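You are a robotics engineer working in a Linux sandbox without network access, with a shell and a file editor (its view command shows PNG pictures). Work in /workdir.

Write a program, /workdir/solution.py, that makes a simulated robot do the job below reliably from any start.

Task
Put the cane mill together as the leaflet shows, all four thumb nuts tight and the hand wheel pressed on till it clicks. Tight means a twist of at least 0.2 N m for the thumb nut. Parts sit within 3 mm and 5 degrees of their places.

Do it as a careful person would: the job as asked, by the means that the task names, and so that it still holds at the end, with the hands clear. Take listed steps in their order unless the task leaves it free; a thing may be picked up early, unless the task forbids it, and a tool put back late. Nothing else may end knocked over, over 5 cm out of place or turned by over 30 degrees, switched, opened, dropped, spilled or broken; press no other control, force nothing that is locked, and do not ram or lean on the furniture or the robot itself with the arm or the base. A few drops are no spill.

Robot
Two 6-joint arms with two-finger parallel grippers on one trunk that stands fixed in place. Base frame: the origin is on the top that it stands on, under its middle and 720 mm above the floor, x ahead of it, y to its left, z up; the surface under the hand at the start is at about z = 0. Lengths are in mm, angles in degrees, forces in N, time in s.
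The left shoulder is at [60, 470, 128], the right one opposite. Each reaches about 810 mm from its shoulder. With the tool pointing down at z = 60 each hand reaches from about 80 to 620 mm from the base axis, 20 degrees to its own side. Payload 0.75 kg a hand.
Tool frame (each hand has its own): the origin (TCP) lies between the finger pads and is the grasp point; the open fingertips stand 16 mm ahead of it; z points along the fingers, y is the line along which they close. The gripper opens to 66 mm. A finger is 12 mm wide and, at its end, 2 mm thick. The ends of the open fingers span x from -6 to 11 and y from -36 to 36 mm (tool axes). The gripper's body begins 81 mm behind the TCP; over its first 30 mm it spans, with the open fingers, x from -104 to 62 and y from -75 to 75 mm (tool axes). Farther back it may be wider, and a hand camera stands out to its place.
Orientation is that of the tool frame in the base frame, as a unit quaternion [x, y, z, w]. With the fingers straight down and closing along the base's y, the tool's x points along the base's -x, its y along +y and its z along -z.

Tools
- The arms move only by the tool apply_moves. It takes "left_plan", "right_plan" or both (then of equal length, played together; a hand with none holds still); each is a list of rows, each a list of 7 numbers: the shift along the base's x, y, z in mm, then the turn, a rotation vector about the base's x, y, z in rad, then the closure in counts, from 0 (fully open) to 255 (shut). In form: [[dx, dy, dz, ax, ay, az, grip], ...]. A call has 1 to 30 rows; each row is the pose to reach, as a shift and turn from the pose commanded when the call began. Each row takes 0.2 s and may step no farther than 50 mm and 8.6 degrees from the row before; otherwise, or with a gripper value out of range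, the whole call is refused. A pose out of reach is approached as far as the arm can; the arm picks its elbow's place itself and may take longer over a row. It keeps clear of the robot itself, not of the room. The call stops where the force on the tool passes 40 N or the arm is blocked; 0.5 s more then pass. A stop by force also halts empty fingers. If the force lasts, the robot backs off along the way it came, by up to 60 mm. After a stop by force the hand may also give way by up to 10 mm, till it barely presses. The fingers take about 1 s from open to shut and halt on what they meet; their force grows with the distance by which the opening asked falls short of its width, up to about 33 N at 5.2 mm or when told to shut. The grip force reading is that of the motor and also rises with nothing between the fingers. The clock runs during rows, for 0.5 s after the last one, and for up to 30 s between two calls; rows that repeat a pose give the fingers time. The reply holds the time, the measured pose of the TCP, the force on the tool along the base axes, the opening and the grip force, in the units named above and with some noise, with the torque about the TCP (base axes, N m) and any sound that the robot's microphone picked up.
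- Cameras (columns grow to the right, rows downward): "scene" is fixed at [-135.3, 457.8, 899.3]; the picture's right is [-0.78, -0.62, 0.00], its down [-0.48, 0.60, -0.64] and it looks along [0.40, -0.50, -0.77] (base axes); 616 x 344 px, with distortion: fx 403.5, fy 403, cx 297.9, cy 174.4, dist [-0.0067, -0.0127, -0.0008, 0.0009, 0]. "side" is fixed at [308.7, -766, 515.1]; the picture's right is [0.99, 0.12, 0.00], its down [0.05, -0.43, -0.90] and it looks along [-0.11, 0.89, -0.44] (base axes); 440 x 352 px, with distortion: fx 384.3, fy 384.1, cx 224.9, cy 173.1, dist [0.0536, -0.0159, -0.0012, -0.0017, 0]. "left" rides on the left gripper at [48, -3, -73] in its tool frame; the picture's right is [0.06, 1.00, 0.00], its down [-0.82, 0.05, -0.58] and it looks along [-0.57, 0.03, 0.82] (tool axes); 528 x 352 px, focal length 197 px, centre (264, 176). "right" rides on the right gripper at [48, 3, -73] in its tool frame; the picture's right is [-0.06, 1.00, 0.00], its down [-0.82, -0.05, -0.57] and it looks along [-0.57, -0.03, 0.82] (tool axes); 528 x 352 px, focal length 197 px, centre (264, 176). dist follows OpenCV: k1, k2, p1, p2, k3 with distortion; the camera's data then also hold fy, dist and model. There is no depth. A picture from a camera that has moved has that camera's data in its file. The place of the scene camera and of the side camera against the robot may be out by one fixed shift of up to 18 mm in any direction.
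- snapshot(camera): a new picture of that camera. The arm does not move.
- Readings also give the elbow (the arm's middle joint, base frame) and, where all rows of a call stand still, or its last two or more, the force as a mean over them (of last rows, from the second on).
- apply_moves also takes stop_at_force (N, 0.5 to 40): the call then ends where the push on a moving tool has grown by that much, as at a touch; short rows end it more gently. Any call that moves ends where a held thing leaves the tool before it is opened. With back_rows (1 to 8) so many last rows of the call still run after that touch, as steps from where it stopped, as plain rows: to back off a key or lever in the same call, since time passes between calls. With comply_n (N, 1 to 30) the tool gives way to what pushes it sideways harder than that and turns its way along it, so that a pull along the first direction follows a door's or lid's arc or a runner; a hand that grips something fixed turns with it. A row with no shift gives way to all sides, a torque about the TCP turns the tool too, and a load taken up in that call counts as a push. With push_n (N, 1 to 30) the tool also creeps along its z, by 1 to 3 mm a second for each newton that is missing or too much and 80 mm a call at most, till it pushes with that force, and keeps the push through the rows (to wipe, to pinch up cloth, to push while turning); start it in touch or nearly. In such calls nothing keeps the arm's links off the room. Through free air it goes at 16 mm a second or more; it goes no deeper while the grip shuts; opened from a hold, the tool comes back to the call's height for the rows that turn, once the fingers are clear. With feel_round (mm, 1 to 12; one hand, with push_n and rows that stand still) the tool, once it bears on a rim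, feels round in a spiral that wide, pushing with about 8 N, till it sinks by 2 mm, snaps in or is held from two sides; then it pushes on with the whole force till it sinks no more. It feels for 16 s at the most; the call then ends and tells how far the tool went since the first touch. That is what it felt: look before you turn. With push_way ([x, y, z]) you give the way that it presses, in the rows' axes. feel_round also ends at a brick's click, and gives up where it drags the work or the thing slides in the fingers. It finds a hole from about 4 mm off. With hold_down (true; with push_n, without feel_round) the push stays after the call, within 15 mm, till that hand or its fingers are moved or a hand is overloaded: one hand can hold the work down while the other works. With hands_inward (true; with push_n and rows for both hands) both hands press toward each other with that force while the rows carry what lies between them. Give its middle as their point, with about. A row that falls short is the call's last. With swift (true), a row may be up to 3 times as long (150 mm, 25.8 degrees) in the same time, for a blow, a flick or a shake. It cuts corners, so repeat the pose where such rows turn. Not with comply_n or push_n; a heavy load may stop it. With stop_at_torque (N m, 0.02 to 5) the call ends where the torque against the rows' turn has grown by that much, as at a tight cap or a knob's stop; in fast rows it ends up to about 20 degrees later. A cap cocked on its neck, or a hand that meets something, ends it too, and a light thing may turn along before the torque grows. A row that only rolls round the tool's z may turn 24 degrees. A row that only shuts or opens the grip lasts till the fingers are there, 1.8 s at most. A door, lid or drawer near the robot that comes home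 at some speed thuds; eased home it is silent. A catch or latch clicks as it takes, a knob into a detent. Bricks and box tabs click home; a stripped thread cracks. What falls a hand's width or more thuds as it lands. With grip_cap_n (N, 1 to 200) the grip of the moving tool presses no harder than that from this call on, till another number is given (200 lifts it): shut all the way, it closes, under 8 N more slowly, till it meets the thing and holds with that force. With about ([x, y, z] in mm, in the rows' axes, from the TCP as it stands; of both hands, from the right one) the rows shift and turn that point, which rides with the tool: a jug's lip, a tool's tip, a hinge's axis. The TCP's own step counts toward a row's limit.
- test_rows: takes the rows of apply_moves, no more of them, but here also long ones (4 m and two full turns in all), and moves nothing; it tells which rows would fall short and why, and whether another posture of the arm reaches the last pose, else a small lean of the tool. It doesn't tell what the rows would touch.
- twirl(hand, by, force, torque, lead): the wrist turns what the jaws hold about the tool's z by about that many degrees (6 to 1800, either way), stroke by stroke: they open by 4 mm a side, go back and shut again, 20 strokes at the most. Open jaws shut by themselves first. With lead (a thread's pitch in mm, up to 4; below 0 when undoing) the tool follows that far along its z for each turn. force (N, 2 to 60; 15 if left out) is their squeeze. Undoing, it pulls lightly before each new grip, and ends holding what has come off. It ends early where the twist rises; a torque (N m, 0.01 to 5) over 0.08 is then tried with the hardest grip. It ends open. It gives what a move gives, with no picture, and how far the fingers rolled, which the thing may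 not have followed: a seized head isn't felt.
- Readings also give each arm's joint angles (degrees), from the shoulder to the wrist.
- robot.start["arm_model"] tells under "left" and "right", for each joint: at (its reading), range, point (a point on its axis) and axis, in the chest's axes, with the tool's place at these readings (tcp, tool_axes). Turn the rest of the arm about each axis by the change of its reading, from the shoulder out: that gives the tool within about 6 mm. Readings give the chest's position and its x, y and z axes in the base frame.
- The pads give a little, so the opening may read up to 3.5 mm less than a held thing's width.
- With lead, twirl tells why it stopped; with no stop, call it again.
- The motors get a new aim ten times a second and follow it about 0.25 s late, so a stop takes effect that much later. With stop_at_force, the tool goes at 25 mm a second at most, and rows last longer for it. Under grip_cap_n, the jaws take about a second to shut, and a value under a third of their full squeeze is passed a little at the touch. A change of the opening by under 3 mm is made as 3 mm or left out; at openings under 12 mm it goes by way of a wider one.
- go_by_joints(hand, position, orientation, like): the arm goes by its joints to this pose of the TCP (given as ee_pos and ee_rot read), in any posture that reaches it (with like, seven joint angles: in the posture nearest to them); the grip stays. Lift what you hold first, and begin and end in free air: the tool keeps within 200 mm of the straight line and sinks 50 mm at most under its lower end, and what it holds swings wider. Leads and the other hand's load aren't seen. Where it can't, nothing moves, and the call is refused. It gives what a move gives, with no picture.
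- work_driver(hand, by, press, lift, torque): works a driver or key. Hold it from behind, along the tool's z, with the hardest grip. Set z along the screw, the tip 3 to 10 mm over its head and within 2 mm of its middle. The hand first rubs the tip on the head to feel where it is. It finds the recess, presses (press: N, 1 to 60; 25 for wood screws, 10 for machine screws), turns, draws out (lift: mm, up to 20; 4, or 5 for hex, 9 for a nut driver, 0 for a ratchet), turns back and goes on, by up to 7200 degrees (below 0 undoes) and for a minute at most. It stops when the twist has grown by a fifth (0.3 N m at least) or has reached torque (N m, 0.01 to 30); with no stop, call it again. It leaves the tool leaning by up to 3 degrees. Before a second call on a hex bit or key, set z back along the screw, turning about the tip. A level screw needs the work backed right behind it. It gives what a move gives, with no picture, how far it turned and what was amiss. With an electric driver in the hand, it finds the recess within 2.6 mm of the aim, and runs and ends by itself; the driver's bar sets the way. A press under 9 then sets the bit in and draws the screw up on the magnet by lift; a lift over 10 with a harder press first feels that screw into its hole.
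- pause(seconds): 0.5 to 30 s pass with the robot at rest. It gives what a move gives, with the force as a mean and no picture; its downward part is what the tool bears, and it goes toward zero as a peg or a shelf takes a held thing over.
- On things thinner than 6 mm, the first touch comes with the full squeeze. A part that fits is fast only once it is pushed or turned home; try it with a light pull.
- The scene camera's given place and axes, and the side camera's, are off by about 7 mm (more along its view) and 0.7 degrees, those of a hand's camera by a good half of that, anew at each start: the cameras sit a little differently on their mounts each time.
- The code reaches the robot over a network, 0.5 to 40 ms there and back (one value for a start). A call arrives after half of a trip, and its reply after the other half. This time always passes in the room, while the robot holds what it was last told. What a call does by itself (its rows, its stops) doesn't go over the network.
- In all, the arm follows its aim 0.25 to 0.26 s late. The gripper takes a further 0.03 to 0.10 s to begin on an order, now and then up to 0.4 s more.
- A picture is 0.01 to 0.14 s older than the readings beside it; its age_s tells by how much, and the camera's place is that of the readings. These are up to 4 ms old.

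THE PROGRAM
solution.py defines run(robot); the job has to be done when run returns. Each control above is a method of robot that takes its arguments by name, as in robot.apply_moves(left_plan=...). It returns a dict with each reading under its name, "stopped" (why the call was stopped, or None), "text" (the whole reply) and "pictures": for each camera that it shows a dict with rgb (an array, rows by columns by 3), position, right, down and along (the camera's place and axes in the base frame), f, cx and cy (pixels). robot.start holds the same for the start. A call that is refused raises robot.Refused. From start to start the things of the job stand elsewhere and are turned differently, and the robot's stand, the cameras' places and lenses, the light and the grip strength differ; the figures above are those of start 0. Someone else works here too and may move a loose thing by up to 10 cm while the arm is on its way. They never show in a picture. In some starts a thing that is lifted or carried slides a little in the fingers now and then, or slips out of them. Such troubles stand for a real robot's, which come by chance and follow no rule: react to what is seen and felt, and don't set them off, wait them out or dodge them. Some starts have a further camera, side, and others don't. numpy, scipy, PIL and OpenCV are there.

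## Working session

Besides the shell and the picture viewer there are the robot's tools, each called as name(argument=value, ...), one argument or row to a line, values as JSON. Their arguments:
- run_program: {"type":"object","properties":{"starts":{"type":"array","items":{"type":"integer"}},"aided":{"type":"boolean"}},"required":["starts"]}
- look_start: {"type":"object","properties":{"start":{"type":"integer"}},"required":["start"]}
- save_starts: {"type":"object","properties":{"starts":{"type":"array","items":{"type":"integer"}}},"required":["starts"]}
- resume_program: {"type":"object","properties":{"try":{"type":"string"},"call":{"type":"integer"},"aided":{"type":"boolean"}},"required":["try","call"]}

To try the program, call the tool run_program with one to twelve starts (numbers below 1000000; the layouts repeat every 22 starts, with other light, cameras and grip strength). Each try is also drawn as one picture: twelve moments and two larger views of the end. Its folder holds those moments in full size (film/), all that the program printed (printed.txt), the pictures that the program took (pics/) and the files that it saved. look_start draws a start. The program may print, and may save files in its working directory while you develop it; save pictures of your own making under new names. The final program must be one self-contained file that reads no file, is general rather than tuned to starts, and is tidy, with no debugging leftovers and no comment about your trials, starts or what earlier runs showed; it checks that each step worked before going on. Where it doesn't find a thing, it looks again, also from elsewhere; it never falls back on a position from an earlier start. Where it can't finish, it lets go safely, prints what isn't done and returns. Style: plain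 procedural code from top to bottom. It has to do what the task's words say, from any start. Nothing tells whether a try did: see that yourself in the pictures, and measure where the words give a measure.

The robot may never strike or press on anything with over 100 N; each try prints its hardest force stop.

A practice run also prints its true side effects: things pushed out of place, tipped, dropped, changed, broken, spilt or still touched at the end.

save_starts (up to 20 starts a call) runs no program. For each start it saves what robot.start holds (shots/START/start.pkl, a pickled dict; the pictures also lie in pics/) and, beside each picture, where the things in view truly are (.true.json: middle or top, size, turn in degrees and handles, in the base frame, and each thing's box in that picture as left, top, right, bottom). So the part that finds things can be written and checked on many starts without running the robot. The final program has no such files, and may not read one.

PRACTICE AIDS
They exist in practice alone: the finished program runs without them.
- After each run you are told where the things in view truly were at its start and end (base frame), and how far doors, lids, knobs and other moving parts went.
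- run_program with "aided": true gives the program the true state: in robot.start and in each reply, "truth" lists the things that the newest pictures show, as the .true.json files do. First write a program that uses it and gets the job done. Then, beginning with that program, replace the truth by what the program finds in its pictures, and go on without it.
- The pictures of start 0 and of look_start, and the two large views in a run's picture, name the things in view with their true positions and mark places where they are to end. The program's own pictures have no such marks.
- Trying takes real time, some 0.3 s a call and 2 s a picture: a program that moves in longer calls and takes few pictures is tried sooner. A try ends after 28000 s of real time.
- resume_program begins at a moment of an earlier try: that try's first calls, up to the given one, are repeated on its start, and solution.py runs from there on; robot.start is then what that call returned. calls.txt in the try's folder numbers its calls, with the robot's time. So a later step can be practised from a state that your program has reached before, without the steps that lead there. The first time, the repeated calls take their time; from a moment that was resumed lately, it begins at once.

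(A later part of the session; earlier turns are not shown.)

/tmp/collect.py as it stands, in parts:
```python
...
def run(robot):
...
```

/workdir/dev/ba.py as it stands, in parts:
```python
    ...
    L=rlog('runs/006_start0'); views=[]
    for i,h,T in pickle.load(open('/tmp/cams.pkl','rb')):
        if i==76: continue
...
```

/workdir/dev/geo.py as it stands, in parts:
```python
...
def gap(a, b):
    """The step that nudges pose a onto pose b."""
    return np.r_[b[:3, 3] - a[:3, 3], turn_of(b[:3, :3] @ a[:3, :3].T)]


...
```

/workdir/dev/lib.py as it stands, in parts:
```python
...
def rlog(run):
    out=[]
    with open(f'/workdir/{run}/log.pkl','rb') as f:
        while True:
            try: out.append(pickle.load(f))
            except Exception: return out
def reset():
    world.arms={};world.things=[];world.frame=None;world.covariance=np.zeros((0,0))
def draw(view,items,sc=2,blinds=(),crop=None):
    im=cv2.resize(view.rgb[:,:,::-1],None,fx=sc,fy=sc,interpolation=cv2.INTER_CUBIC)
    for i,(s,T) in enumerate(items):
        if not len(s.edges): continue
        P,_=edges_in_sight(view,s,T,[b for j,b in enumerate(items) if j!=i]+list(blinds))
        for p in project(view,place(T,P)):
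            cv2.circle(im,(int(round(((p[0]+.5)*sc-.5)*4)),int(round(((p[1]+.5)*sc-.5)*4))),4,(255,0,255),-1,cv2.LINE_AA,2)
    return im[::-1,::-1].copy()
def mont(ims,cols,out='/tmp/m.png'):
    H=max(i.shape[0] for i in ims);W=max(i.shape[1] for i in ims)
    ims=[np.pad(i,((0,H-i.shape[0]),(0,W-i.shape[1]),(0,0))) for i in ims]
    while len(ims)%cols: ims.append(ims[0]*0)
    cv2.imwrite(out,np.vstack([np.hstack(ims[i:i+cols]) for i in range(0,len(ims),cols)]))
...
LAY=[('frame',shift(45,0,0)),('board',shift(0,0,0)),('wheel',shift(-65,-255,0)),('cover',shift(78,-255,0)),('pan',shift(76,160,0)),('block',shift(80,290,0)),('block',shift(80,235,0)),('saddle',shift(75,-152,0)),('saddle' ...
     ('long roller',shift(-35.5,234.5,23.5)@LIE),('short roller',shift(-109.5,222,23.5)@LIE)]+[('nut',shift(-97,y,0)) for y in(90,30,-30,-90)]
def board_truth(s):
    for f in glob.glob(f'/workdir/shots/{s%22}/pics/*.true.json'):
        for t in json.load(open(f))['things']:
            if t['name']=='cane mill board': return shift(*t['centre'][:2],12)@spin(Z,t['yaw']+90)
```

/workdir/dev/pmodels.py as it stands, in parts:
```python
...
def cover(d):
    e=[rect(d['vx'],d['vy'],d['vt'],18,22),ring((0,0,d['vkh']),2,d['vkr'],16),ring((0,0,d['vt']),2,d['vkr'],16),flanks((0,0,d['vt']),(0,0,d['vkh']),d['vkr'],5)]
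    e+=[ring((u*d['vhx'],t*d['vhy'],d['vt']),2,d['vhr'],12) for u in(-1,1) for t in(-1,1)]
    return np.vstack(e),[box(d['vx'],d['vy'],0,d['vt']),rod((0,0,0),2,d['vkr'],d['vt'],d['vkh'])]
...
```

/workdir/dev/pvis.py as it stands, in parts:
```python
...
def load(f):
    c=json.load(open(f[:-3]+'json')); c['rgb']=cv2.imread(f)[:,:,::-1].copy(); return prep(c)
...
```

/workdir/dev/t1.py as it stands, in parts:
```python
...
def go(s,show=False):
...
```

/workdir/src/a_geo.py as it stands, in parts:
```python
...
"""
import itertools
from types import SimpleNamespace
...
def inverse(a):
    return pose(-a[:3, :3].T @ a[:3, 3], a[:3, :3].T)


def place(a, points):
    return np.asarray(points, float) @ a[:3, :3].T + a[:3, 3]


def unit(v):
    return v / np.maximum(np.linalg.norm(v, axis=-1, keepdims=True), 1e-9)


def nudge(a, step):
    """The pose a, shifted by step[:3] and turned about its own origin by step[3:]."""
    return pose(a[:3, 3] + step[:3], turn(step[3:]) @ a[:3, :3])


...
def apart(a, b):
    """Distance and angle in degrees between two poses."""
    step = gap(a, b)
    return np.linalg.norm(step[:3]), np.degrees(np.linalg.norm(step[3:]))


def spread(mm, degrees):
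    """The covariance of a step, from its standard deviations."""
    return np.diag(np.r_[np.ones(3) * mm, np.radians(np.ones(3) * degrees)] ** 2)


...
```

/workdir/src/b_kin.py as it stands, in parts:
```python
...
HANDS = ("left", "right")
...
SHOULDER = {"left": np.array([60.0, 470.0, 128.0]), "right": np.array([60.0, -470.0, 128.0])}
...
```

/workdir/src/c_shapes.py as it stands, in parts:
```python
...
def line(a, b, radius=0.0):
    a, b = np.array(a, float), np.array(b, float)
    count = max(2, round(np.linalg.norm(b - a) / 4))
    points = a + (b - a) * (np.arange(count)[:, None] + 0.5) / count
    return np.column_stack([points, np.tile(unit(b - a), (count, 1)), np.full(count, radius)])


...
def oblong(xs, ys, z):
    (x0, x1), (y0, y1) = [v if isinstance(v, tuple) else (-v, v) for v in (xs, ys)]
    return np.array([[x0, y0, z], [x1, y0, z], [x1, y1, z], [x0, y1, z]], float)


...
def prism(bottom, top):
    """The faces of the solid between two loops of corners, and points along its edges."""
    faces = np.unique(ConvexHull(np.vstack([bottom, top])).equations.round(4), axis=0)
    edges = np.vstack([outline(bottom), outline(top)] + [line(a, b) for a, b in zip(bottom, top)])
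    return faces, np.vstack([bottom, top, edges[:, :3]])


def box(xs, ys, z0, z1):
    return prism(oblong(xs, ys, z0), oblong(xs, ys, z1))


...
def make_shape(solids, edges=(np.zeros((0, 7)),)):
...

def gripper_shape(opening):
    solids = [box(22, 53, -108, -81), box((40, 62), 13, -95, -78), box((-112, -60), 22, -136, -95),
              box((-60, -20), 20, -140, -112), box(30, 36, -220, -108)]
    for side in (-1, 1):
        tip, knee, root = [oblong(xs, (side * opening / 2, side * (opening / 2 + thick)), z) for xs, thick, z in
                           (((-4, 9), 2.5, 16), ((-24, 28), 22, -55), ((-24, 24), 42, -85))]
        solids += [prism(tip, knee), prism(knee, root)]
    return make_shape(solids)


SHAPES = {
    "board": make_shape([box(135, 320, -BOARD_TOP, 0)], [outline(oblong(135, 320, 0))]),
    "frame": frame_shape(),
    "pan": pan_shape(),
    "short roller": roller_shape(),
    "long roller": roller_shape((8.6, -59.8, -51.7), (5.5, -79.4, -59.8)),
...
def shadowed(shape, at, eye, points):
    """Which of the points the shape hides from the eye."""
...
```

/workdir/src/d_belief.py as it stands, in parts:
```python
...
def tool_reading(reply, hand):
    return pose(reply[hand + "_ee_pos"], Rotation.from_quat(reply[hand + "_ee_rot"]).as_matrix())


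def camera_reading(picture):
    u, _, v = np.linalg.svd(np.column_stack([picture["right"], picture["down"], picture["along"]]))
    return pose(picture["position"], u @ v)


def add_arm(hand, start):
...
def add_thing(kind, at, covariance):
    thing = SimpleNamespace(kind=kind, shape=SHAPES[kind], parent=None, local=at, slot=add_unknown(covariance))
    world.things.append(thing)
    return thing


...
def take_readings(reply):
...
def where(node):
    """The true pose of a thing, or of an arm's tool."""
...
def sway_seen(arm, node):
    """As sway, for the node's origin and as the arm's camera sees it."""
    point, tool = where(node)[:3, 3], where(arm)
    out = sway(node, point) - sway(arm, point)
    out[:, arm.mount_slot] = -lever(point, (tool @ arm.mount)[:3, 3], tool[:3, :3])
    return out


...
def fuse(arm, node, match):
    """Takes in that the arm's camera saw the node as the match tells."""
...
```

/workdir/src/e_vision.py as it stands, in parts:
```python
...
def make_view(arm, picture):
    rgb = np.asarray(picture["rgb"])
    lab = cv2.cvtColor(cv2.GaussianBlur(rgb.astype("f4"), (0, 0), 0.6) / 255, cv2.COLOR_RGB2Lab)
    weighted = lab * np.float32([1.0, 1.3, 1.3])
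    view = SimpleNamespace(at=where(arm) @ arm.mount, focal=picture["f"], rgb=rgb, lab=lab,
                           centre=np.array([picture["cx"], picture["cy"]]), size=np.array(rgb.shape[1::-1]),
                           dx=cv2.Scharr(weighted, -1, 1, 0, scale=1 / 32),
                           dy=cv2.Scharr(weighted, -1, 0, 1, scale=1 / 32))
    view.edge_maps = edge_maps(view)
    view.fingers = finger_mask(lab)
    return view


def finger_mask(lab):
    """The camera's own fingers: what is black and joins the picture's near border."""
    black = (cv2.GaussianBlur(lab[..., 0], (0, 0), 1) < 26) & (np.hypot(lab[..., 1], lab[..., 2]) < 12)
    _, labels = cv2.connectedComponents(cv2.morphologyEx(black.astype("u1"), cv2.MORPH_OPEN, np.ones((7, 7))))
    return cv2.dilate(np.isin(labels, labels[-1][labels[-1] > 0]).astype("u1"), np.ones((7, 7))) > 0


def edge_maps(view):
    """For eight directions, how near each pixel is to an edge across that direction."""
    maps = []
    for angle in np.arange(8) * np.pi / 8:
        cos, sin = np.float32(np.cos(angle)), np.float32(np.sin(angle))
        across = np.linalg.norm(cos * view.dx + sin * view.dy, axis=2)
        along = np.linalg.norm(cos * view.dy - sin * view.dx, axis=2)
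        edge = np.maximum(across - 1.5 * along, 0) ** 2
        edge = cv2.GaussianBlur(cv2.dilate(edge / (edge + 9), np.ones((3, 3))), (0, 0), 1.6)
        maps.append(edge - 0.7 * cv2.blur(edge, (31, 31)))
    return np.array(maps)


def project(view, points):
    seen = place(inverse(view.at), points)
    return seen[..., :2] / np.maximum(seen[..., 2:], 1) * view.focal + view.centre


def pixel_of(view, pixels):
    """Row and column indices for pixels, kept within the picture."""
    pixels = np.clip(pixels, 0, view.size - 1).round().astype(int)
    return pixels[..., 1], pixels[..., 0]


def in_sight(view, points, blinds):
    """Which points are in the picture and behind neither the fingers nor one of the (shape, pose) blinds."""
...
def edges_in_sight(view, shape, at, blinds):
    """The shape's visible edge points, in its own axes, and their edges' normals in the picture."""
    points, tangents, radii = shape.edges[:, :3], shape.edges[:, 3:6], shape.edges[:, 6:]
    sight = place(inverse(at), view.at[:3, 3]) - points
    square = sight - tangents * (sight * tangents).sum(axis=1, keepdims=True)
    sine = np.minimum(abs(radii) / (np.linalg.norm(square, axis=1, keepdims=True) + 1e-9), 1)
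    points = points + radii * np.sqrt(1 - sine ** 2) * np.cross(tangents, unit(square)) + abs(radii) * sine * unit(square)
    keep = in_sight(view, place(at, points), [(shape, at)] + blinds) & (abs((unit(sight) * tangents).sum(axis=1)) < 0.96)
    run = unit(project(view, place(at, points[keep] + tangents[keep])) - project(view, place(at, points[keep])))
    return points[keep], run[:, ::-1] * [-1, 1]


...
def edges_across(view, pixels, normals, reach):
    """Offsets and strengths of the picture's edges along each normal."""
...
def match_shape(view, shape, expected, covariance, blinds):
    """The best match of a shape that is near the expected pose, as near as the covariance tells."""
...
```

View /tmp/m.png

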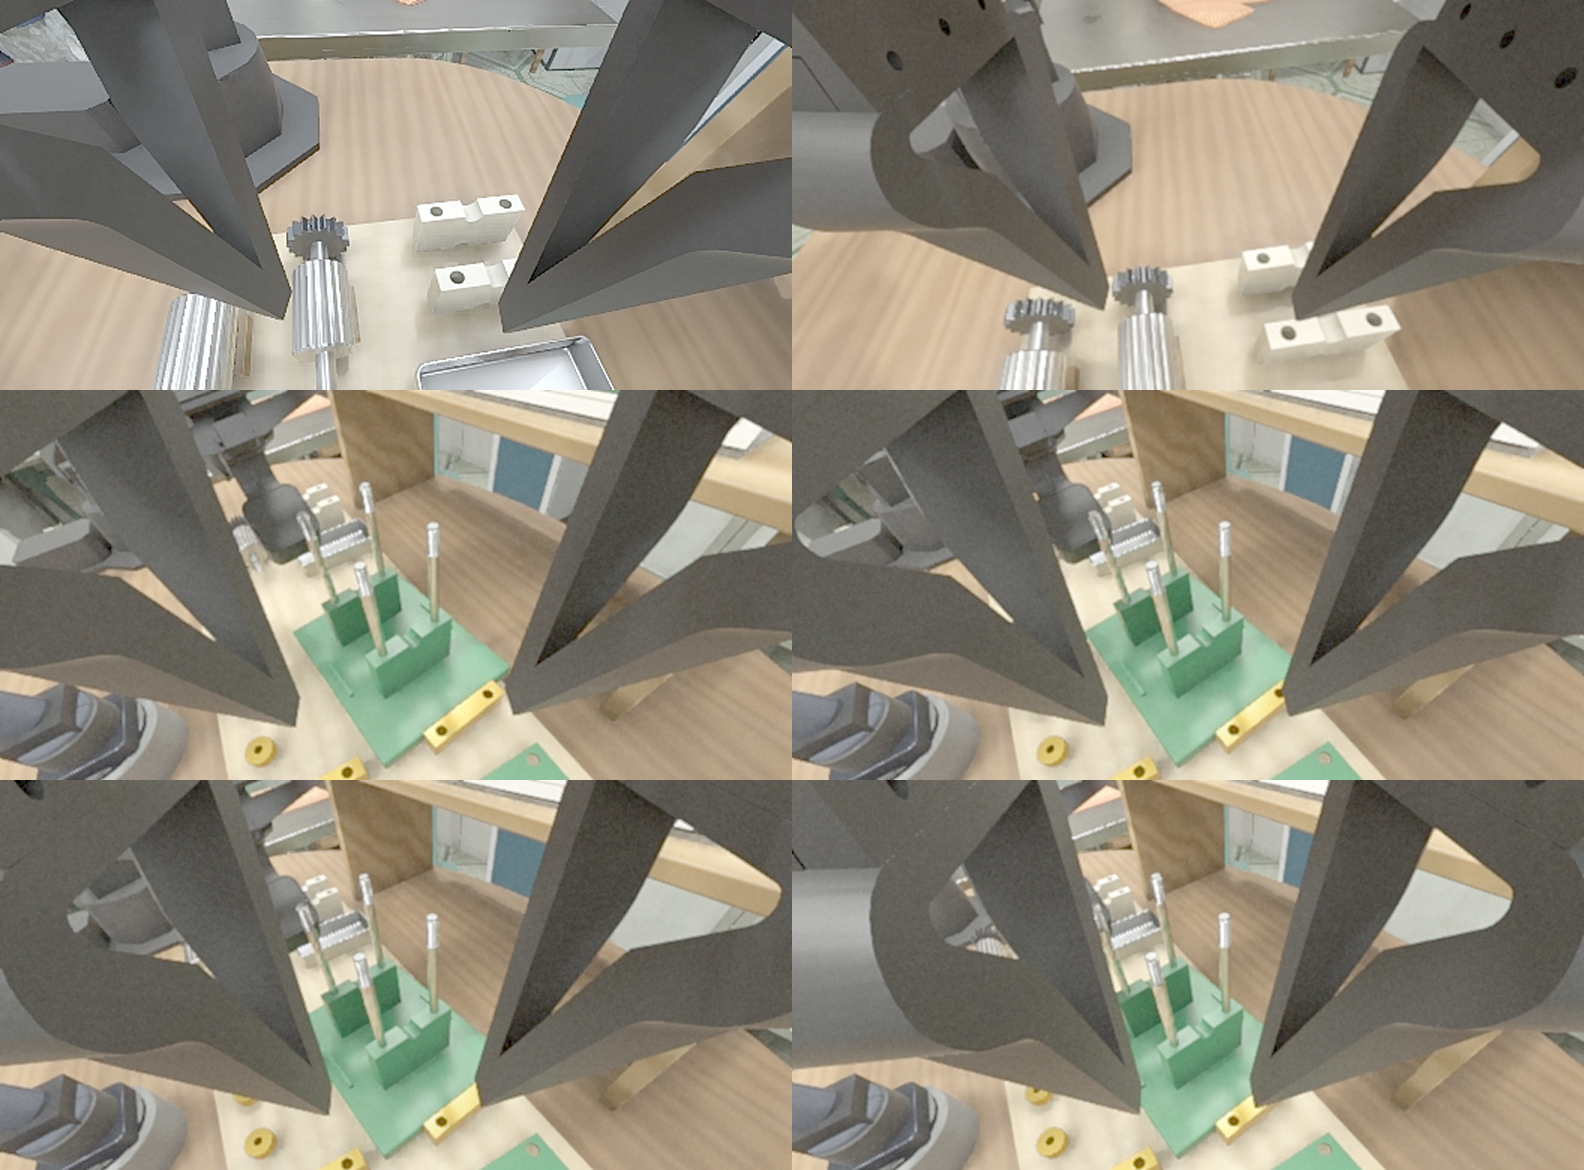

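```bash
cd /workdir/dev; cat > t2.py <<'E'
from t1 import *
from scipy.optimize import least_squares
if not os.path.exists('/tmp/cams.pkl'):
    cams=[]
    for s in range(6):
        out=go(s)
        for h,a in world.arms.items():
            cams.append(dict(M=a.mount,C=world.covariance[a.mount_slot,a.mount_slot].copy(),views=[(v,o) for v,hh,o in out if hh==h][2:5]))
    for f,o in zip(sorted(glob.glob('/workdir/runs/005_start0/pics/0[234]*_right.png')),[66,55.6,45.6,34.6,24.6,14.7]):
        c=json.load(open(f[:-3]+'json')); c['rgb']=cv2.imread(f)[:,:,::-1].copy(); cams[1]['views'].append((make_view(world.arms['right'],c),o))
    for c in cams:
        for v,o in c['views']: v.fingers[:]=False
    pickle.dump(cams,open('/tmp/cams.pkl','wb'))
cams=pickle.load(open('/tmp/cams.pkl','rb'))
def fe(p,o):
    xa0,xa1,xb,xc,zt,y0,ya,t0,t1=p; e=[]
    for s in(-1,1):
        y=o/2+y0
        for a,b,n in(((xa0,s*y,zt),(xa1,s*(y+ya),-40),16),((xa0,s*y,zt),(xb,s*y,zt),4),((xb,s*(y+t0),zt),(xc,s*(y+t1),-20),16)):
            a,b=np.array(a),np.array(b); k=np.linspace(.15,.85,n)[:,None] if n==4 else np.linspace(.05,1,n)[:,None]
            e.append(np.column_stack([a+(b-a)*k,np.tile(unit(b-a),(n,1)),np.zeros(n)]))
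    return np.vstack(e)
p=np.array([-2.6,-22,9.4,21,16,0,0,2,12.])
dummy=make_shape([box(1,1,-301,-300)])
def shp(p,o): s=SimpleNamespace(**vars(dummy)); s.edges=fe(p,o); return s
for c in cams: c['est']=c['M'].copy()
for it,reach in enumerate([14,10,6,4,3,2,2]):
    obs=[]
    for i,c in enumerate(cams):
        for v,o in c['views']:
            v.at=c['est']; e=fe(p,o); u=project(v,e[:,:3]); run=unit(project(v,e[:,:3]+e[:,3:6])-u); n=run[:,::-1]*[-1,1]
            off,st=edges_across(v,u,n,reach)
            # need black on one side
            U=(u[:,None]+off[...,None]*n[:,None]); L=[v.lab[(*pixel_of(v,U+k*n[:,None]),0)] for k in(-2.5,2.5)]
            st=st*(np.minimum(*L)<25)*(np.maximum(*L)>32)
            j=st.argmax(1); ok=(st.max(1)>.8)&((u>3)&(u<v.size-4)).all(1)
            obs.append((i,v,o,ok,U[np.arange(len(j)),j],n))
    def res(x):
        r=[]; Ms=[nudge(c['M'],x[9+6*i:15+6*i]) for i,c in enumerate(cams)]
        for i,v,o,ok,U,n in obs:
            v.at=Ms[i]; e=fe(x[:9],o); u=project(v,e[:,:3]); run=unit(project(v,e[:,:3]+e[:,3:6])-u); nn=run[:,::-1]*[-1,1]
            d=((u-U)*nn).sum(1)[ok]/.5; r.append(d/np.sqrt(1+abs(d)/(reach/2))*.4)
        for i,c in enumerate(cams): r.append(np.linalg.solve(np.linalg.cholesky(c['C']),x[9+6*i:15+6*i]))
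        return np.concatenate(r)
    x=np.r_[p,np.concatenate([gap(c['M'],c['est']) for c in cams])]
    sol=least_squares(res,x,x_scale=np.r_[np.ones(9),np.tile([1,1,1,.01,.01,.01],12)],max_nfev=5); p=sol.x[:9]
    for i,c in enumerate(cams): c['est']=nudge(c['M'],sol.x[9+6*i:15+6*i])
    print(reach,p,np.sqrt(np.mean(sol.fun[:-72]**2))/.8,np.sqrt(np.mean(sol.fun[-72:]**2)))
g=sol.x[9:].reshape(-1,6); g[:,3:]*=57.3; print(g)
ims=[]
for i,j in((0,0),(2,1),(3,1),(8,1),(1,6),(1,8)):
    v,o=cams[i]['views'][j]; v.at=cams[i]['est']; ims.append(draw(v,[(shp(p,o),np.eye(4))],1.5)[:400])
mont(ims,2)
E
rm -f /tmp/m.png; time python3 t2.py | grep -v base
```

```text
Traceback (most recent call last):
  File "/workdir/dev/t2.py", line 26, in <module>
    for c in cams: c['est']=c['M'].copy()
                            ~^^^^^
TypeError: tuple indices must be integers or slices, not str

real	0m1.266s
user	0m0.942s
sys	0m0.162s
```

```bash
cd /workdir/dev; rm -f /tmp/m.png /tmp/cams.pkl; time python3 t2.py | grep -v base
```

```text
14 [ -1.95 -17.88   7.88  15.78  16.62   0.5    2.8    1.02  15.38] 1.3363673113277008 0.503407136858223
10 [ -1.65 -21.21   8.01  15.45  15.58   0.1    5.23   2.12  16.8 ] 0.48600509811101295 0.499912472933738
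6 [ -1.59 -21.49   8.1   15.38  15.45   0.06   5.44   2.03  17.04] 0.2441998094025869 0.5082206610056749
4 [ -1.59 -21.51   8.12  15.37  15.44   0.06   5.44   1.98  17.05] 0.1898780576745405 0.5047810749858263
3 [ -1.58 -21.51   8.13  15.37  15.43   0.06   5.45   1.98  17.06] 0.15352917903131727 0.5029636880139384
2 [ -1.59 -21.49   8.14  15.36  15.43   0.06   5.44   1.95  17.08] 0.13210958826766406 0.5000131512954662
2 [ -1.59 -21.49   8.14  15.37  15.43   0.06   5.44   1.96  17.07] 0.13242380411377186 0.499643511076777
[[-0.05 -0.44  1.52 -0.02  0.01 -0.06]
 [-0.3  -0.51  1.34 -0.02  0.01 -0.13]
 [-0.33  0.01  1.87 -0.02  0.    0.09]
 [ 0.31 -0.17 -1.76 -0.01 -0.01  0.14]
 [-0.11 -0.44 -2.13 -0.02  0.01  0.03]
 [ 0.22 -0.45 -0.43 -0.01 -0.01 -0.  ]
 [-0.1  -0.54  1.09 -0.02  0.   -0.32]
 [ 0.2  -0.24 -0.52 -0.   -0.01 -0.  ]
 [ 0.26 -0.29 -1.13 -0.01 -0.01 -0.06]
 [-0.05 -0.31  0.98 -0.   -0.    0.03]
 [-0.04 -0.02 -3.3  -0.02  0.01  0.09]
 [-0.04 -0.35  2.12 -0.   -0.   -0.03]]
real	1m14.493s
user	1m10.825s
sys	0m3.565s
```

```bash
cd /workdir/src; python3 - <<'E'
import re
s=open('c_shapes.py').read()
a=s.index('def gripper_shape'); b=s.index('SHAPES = {')
s=s[:a]+'''def finger_solids(opening, side):
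    tip, knee, root = [oblong(xs, (side * (opening / 2 + inner), side * (opening / 2 + outer)), z)
                       for xs, inner, outer, z in (((-1.6, 8.2), 0, 2.2, 16), ((-24, 23), 5, 27, -45),
                                                   ((-24, 23), 7, 42, -85))]
    return [prism(tip, knee), prism(knee, root)]


@functools.cache
def gripper_shape(opening):
    """The gripper in its tool's axes; the edges are the fingers' outline as their own camera sees it."""
    solids = [box(22, 53, -108, -81), box((40, 62), 13, -95, -74), box((-112, -60), 22, -136, -95),
              box((-60, -20), 20, -140, -112), box(30, 36, -220, -108)]
    edges = []
    for side in (-1, 1):
        solids += finger_solids(opening, side)
        corners = np.array([[-21.5, 5.5, -39.7], [-1.6, 0.05, 15.8], [8.1, 0.05, 15.8],
                            [8.1, 2.0, 15.8], [15.4, 17.1, -19.7]])
        corners = (corners + Y * opening / 2) * [1, side, 1]
        edges += [line(corners[i], corners[i + 1]) for i in (0, 1, 3)]
    return make_shape(solids, edges)


'''+s[b:]
open('c_shapes.py','w').write(s)
s=open('a_geo.py').read().replace('import itertools','import functools\nimport itertools'); open('a_geo.py','w').write(s)
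s=open('e_vision.py').read()
s=s.replace('picture["cy"]]), size','picture["cy"]]) - 0.5, size')
s=s.replace('    view.fingers = finger_mask(lab)\n','    view.fingers = np.zeros(rgb.shape[:2], bool)\n')
a=s.index('def finger_mask'); b=s.index('def edge_maps')
s=s[:a]+'''def finger_mask(view, arm):
    """The pixels that the camera's own fingers cover."""
    mask = np.zeros(view.rgb.shape[:2], "u1")
    for _, points in finger_solids(arm.opening, -1) + finger_solids(arm.opening, 1):
        points = place(where(arm), points[place(inverse(arm.mount), points)[:, 2] > 4])
        cv2.fillConvexPoly(mask, cv2.convexHull(project(view, points).round().astype("i4")), 1)
    return cv2.dilate(mask, np.ones((7, 7))) > 0


'''+s[b:]
s=s.replace('keep = in_sight(view, place(at, points), [(shape, at)] + blinds) &','keep = in_sight(view, place(at, points), blinds(at)) &') if 0 else s
open('e_vision.py','w').write(s)
E
cd ../dev; cat > t3.py <<'E'
from lib import *
def fingers_only(o):
    g=SimpleNamespace(**vars(gripper_shape(o))); g.faces=np.array([[[0,0,0,1.]]]); return g
def go(s,show=False):
    log=rlog(f'runs/011_start{s}'); reset()
    for h in HANDS: add_arm(h,log[0][2])
    B=board_truth(s)
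    for k,T in LAY: add_thing(k,B@T,spread([2,2,.05 if k in('board','frame') else .3],[.03,.03,1]) if 'roller' not in k else spread([2,2,1],[.5,1,1]))
    out=[]
    for name,kw,r in log[1:]:
        if name=='apply_moves': take_readings(r)
        if name!='snapshot': continue
        arm=world.arms[kw['camera']]; t0=time.time(); view=make_view(arm,r['pictures'][arm.hand]); txt=''
        E=sway_seen(arm,arm); m=match_shape(view,fingers_only(round(arm.opening,1)),where(arm),E@world.covariance@E.T,[])
        txt+=f'fing {m.count}/{m.quality:.2f}(%.1f)'%apart(where(arm),m.at)[0]
        m.at=m.unbiased; fuse(arm,arm,m); view.at=where(arm)@arm.mount; view.fingers=finger_mask(view,arm)
        for th in world.things:
            E=sway_seen(arm,th)
            m=match_shape(view,th.shape,where(th),E@world.covariance@E.T,[(o.shape,where(o)) for o in world.things if o is not th])
            if m.count>=15:
                if th.kind=='frame': txt+='(%.1f,%.1f)'%apart(where(th),m.at)
                if 'roller' in th.kind: m.weight*=.05
                if m.quality>.4: m.at=m.unbiased; fuse(arm,th,m); view.at=where(arm)@arm.mount
        if show: print(arm.hand[0],f'{time.time()-t0:.1f}s',txt)
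        out.append((view,arm.hand,arm.opening))
    for h,a in world.arms.items():
        M0=inverse(tool_reading(log[0][2],h))@camera_reading(log[0][2]['pictures'][h]); g=gap(M0,a.mount)
        print(s,h,np.degrees(a.offsets),'base',a.base[:3,3]-SHOULDER[h],'mount',g[:3],np.degrees(g[3:]),'sd',np.sqrt(np.diag(world.covariance)[a.mount_slot][:3]))
    return out
if __name__=='__main__':
  al={}
  for s in range(6):
    out=go(s,s in(4,))
    al[s]=([v for v,_,_ in out],[(t.kind,where(t)) for t in world.things])
  pickle.dump(al,open('/tmp/al.pkl','wb'))
  ims=[]
  for s,i in((4,4),(1,9)):
    v=al[s][0][i]; im=v.rgb[:,:,::-1].copy(); im[v.fingers]=im[v.fingers]//2+np.uint8([0,0,90]); ims.append(im[::-1,::-1])
  mont(ims,2)
E
rm -f /tmp/m.png; python3 t3.py
cat > t4.py <<'E'
from lib import *
al=pickle.load(open('/tmp/al.pkl','rb')); rng=np.random.default_rng(0); D={}
for s,(views,things) in al.items():
    for v in views:
        px=rng.uniform([0,0],v.size-1,(12000,2)); px=px[~v.fingers[pixel_of(v,px)]]
        d=np.c_[(px-v.centre)/v.focal,np.ones(len(px))]@v.at[:3,:3].T; eye=v.at[:3,3]; ok=d[:,2]<-.5; px,d=px[ok],d[ok]
        P=eye+d*((6-eye[2])/d[:,2])[:,None]; lab=np.array(['table']*len(P),object); n=np.zeros(len(P))
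        for k,T in [things[1]]+things[:1]+things[2:]:
            if k=='wheel': 
                hit=shadowed(SHAPES[k],T,eye,P)
            else: hit=shadowed(SHAPES[k],T,eye,P)
            lab[hit]=k; n+=hit*(k!='board')
        near=(P[:,0]>40)&(P[:,0]<380)&(abs(P[:,1])<380)&(n<2)
        L=v.lab[pixel_of(v,px)]; rgb=v.rgb[pixel_of(v,px)]
        for k in set(lab): D.setdefault(k,[]).append(np.c_[L,rgb,np.full(len(L),s)][(lab==k)&near])
D={k:np.vstack(x) for k,x in D.items()}; pickle.dump(D,open('/tmp/col.pkl','wb'))
ims=[]
for k,x in D.items():
    print(k,len(x),np.percentile(x[:,:3],[10,50,90],axis=0).T.round().tolist())
    h=np.histogram2d(-x[:,2],x[:,1],[np.arange(-80,20.1,1),np.arange(-50,70.1,1)])[0]; g=np.histogram2d(-x[:,0],x[:,2],[np.arange(-100,.1,1),np.arange(-20,80.1,1)])[0]
    im=np.hstack([np.sqrt(h/h.max()),np.sqrt(g/g.max())]); im=cv2.applyColorMap(cv2.resize((im*255).astype('u1'),None,fx=2,fy=2),cv2.COLORMAP_INFERNO)
    im[160,:240]=90; im[:,100]=90; im[:,280]=90; im[:,240]=255; cv2.putText(im,k,(4,14),0,.5,(0,255,255)); ims.append(im)
mont(ims,3,'/tmp/m2.png')
E
python3 t4.py
```

```text
Traceback (most recent call last):
  File "/workdir/dev/t3.py", line 33, in <module>
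    out=go(s,s in(4,))
  File "/workdir/dev/t3.py", line 16, in go
    m.at=m.unbiased; fuse(arm,arm,m); view.at=where(arm)@arm.mount; view.fingers=finger_mask(view,arm)
         ^^^^^^^^^^
AttributeError: 'types.SimpleNamespace' object has no attribute 'unbiased'
Traceback (most recent call last):
  File "/workdir/dev/t4.py", line 2, in <module>
    al=pickle.load(open('/tmp/al.pkl','rb')); rng=np.random.default_rng(0); D={}
                   ~~~~^^^^^^^^^^^^^^^^^^^^
FileNotFoundError: [Errno 2] No such file or directory: '/tmp/al.pkl'
```

```bash
cd /workdir/src; python3 - <<'E'
s=open('c_shapes.py').read()
a=s.index('@functools.cache\ndef gripper_shape'); b=s.index('SHAPES = {')
s=s[:a]+'''@functools.cache
def gripper_shape(opening):
    """The gripper in its tool's axes: rail, camera, bracket, motors and fingers."""
    solids = [box(22, 53, -108, -81), box((40, 62), 13, -95, -74), box((-112, -60), 22, -136, -95),
              box((-60, -20), 20, -140, -112), box(30, 36, -220, -108)]
    return make_shape(solids + finger_solids(opening, -1) + finger_solids(opening, 1))


def finger_outline(opening):
    """The rail, and the edges of the fingers as their own camera sees them."""
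    corners = np.array([[-21.5, 5.5, -39.7], [-1.6, 0.05, 15.8], [8.1, 0.05, 15.8],
                        [8.1, 2.0, 15.8], [15.4, 17.1, -19.7]]) + Y * opening / 2
    edges = [line(*corners[i:i + 2] * [1, side, 1]) for side in (-1, 1) for i in (0, 1, 3)]
    return make_shape([box(22, 53, -108, -81)], edges)


'''+s[b:]
open('c_shapes.py','w').write(s)
E
cd ../dev; sed -i 's/fingers_only(round(arm.opening,1))/finger_outline(arm.opening)/' t3.py; rm -f /tmp/m.png /tmp/m2.png; python3 t3.py && python3 t4.py
```

```text
0 left [-0.28  0.42 -0.92  1.01  1.11  2.93] base [ 1.19  1.01 -0.57] mount [ 2.83 -0.26  2.23] [-0.2   0.03 -0.12] sd [0.08 0.17 0.14]
0 right [-1.36 -0.39 -0.2   5.43 -0.72  0.45] base [-3.11 -3.81 -0.43] mount [-5.49  2.33  3.82] [ 0.14  0.57 -0.2 ] sd [0.07 0.13 0.13]
1 left [-0.54 -0.1   0.24  1.02 -2.54  0.88] base [-5.77  0.43  1.08] mount [-4.18 -0.82  4.31] [ 0.37  0.2  -0.01] sd [0.07 0.13 0.13]
1 right [ 0.3   0.43 -0.3  -1.71  1.77 -0.03] base [4.46 0.72 0.06] mount [ 7.58  4.   -6.08] [0.37 0.17 0.07] sd [0.1  0.19 0.16]
2 left [-0.35  0.04 -0.31  1.32  1.42 -2.1 ] base [ 4.89 -0.05 -0.08] mount [ 3.2  -1.43 -6.51] [-0.    0.36 -0.07] sd [0.09 0.17 0.16]
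2 right [ 0.13  0.05  0.07 -1.03  1.61 -1.02] base [3.75 0.01 0.6 ] mount [ 4.54 -2.49 -4.39] [ 0.28  0.13 -0.01] sd [0.09 0.18 0.16]
3 left [-1.06  0.58  0.24  3.63  1.28 -1.29] base [ 4.13 -1.09  0.68] mount [-2.62  0.41  2.78] [-0.01  0.04 -0.5 ] sd [0.08 0.14 0.13]
3 right [ 0.87  0.48 -0.69 -3.17  1.61 -1.37] base [ 3.8   1.39 -0.26] mount [-0.76  2.63 -0.65] [-0.15 -0.08 -0.08] sd [0.08 0.15 0.14]
l 1.1s fing 54/0.82(8.6)(13.9,2.4)
l 0.5s fing 54/0.83(0.1)(3.7,0.4)
l 0.4s fing 54/0.81(0.0)(0.6,0.2)
l 0.3s fing 54/0.85(0.1)(1.6,0.2)
l 0.3s fing 54/0.80(0.0)
l 0.5s fing 54/0.78(0.0)(1.4,0.2)
r 0.9s fing 54/0.80(3.4)(2.8,1.2)
r 0.5s fing 54/0.81(0.0)(3.9,0.4)
r 0.5s fing 54/0.78(0.1)(0.3,0.2)
r 0.4s fing 54/0.85(0.1)(3.0,0.5)
r 0.4s fing 54/0.79(0.0)(0.9,0.1)
r 0.5s fing 54/0.84(0.0)(0.7,0.1)
4 left [ 0.32  0.09 -0.91 -0.99  2.55  1.14] base [ 4.97  1.33 -1.4 ] mount [ 4.03  4.7  -5.85] [-0.09  0.18  0.02] sd [0.1  0.18 0.16]
4 right [ 0.18  0.11 -0.23 -0.36 -0.12  1.32] base [-1.43  0.23 -0.27] mount [ 2.59  1.04 -0.67] [ 0.09  0.49 -0.05] sd [0.08 0.16 0.15]
5 left [-0.07  0.34 -0.52  1.31  1.3  -1.64] base [-0.19 -0.81 -0.37] mount [ 4.98 -3.48 -8.51] [0.08 0.09 0.02] sd [0.1  0.18 0.16]
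5 right [-0.1   0.41  0.06  0.7   0.17  0.47] base [ 1.82 -1.23  0.34] mount [1.13 2.07 5.82] [-0.58  0.    0.02] sd [0.07 0.15 0.13]
table 60589 [[36.0, 53.0, 64.0], [5.0, 8.0, 10.0], [16.0, 21.0, 26.0]]
pan 11471 [[37.0, 65.0, 100.0], [-1.0, -0.0, 1.0], [-2.0, 1.0, 7.0]]
board 139529 [[54.0, 74.0, 86.0], [-0.0, 2.0, 5.0], [16.0, 22.0, 27.0]]
frame 32256 [[23.0, 44.0, 58.0], [-31.0, -24.0, -14.0], [11.0, 15.0, 20.0]]
cover 10422 [[41.0, 51.0, 60.0], [-33.0, -28.0, -14.0], [13.0, 18.0, 21.0]]
short roller 5115 [[27.0, 54.0, 91.0], [-1.0, -0.0, 2.0], [-1.0, 4.0, 15.0]]
saddle 6977 [[37.0, 58.0, 93.0], [-7.0, 6.0, 12.0], [24.0, 46.0, 63.0]]
block 6501 [[43.0, 72.0, 99.0], [-3.0, -1.0, 1.0], [4.0, 12.0, 18.0]]
long roller 8218 [[27.0, 56.0, 90.0], [-1.0, -0.0, 1.0], [-1.0, 4.0, 14.0]]
wheel 18414 [[26.0, 51.0, 64.0], [3.0, 28.0, 51.0], [14.0, 20.0, 28.0]]
nut 3729 [[35.0, 57.0, 89.0], [-3.0, 5.0, 11.0], [30.0, 47.0, 62.0]]
```

```bash
cd /tmp; python3 -c "
import cv2,numpy as np
a=cv2.imread('m.png');b=cv2.imread('m2.png');W=max(a.shape[1],b.shape[1])
cv2.imwrite('m3.png',np.vstack([np.pad(i,((0,0),(0,W-i.shape[1]),(0,0))) for i in(a,b)]))"
```

```text
(no output)
```

View /tmp/m3.png

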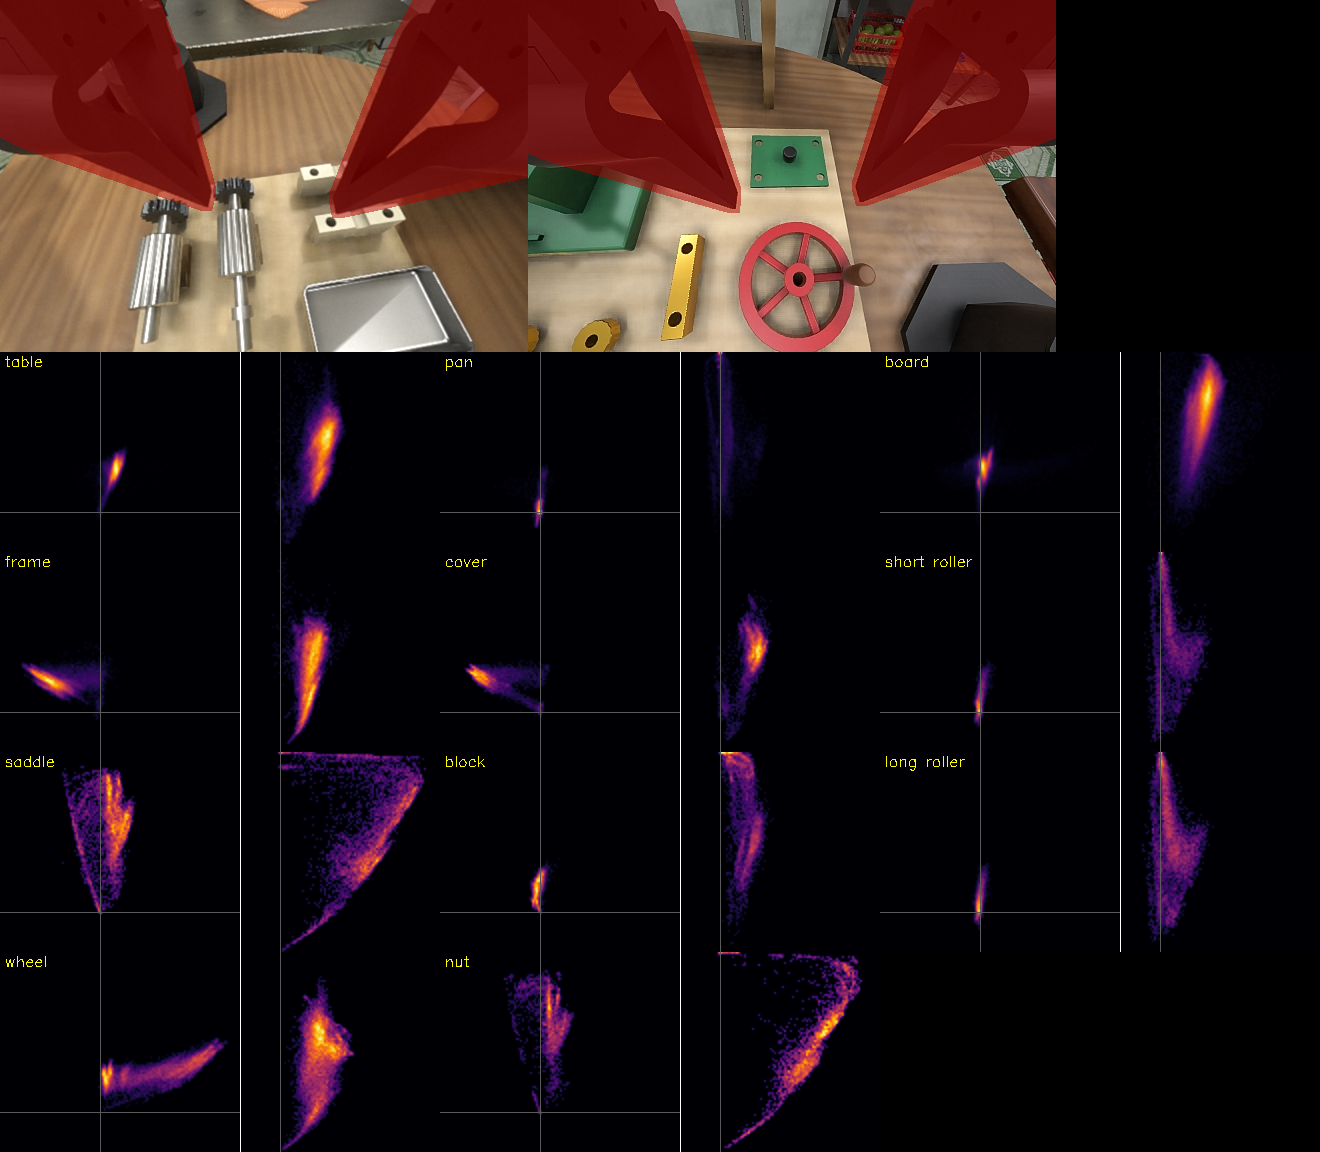

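```bash
cd /workdir/dev; cat > t5.py <<'E'
from lib import *
al=pickle.load(open('/tmp/al.pkl','rb')); ims=[]
for s,i in((4,4),(1,3),(0,5),(2,4)):
    views,things=al[s]; v=views[i]; T=[t for k,t in things if k=='long roller'][0]
    c=project(v,T[:3,3]); x0,y0=np.clip(v.size-1-c-[66,66],0,v.size-132).astype(int)
    cr=lambda im,sc: im[y0*sc:(y0+132)*sc,x0*sc:(x0+132)*sc]
    ims.append(cr(draw(v,[(SHAPES[k],t) for k,t in things],3),3))
    b=v.lab[...,2]/(v.lab[...,0]+16); im=np.clip(b*500+60,0,255).astype('u1')[::-1,::-1]
    ims.append(cr(cv2.cvtColor(cv2.resize(im,None,fx=3,fy=3,interpolation=cv2.INTER_CUBIC),cv2.COLOR_GRAY2BGR),3))
mont(ims,4)
E
rm -f /tmp/m.png; python3 t5.py
```

```text
(no output)
```

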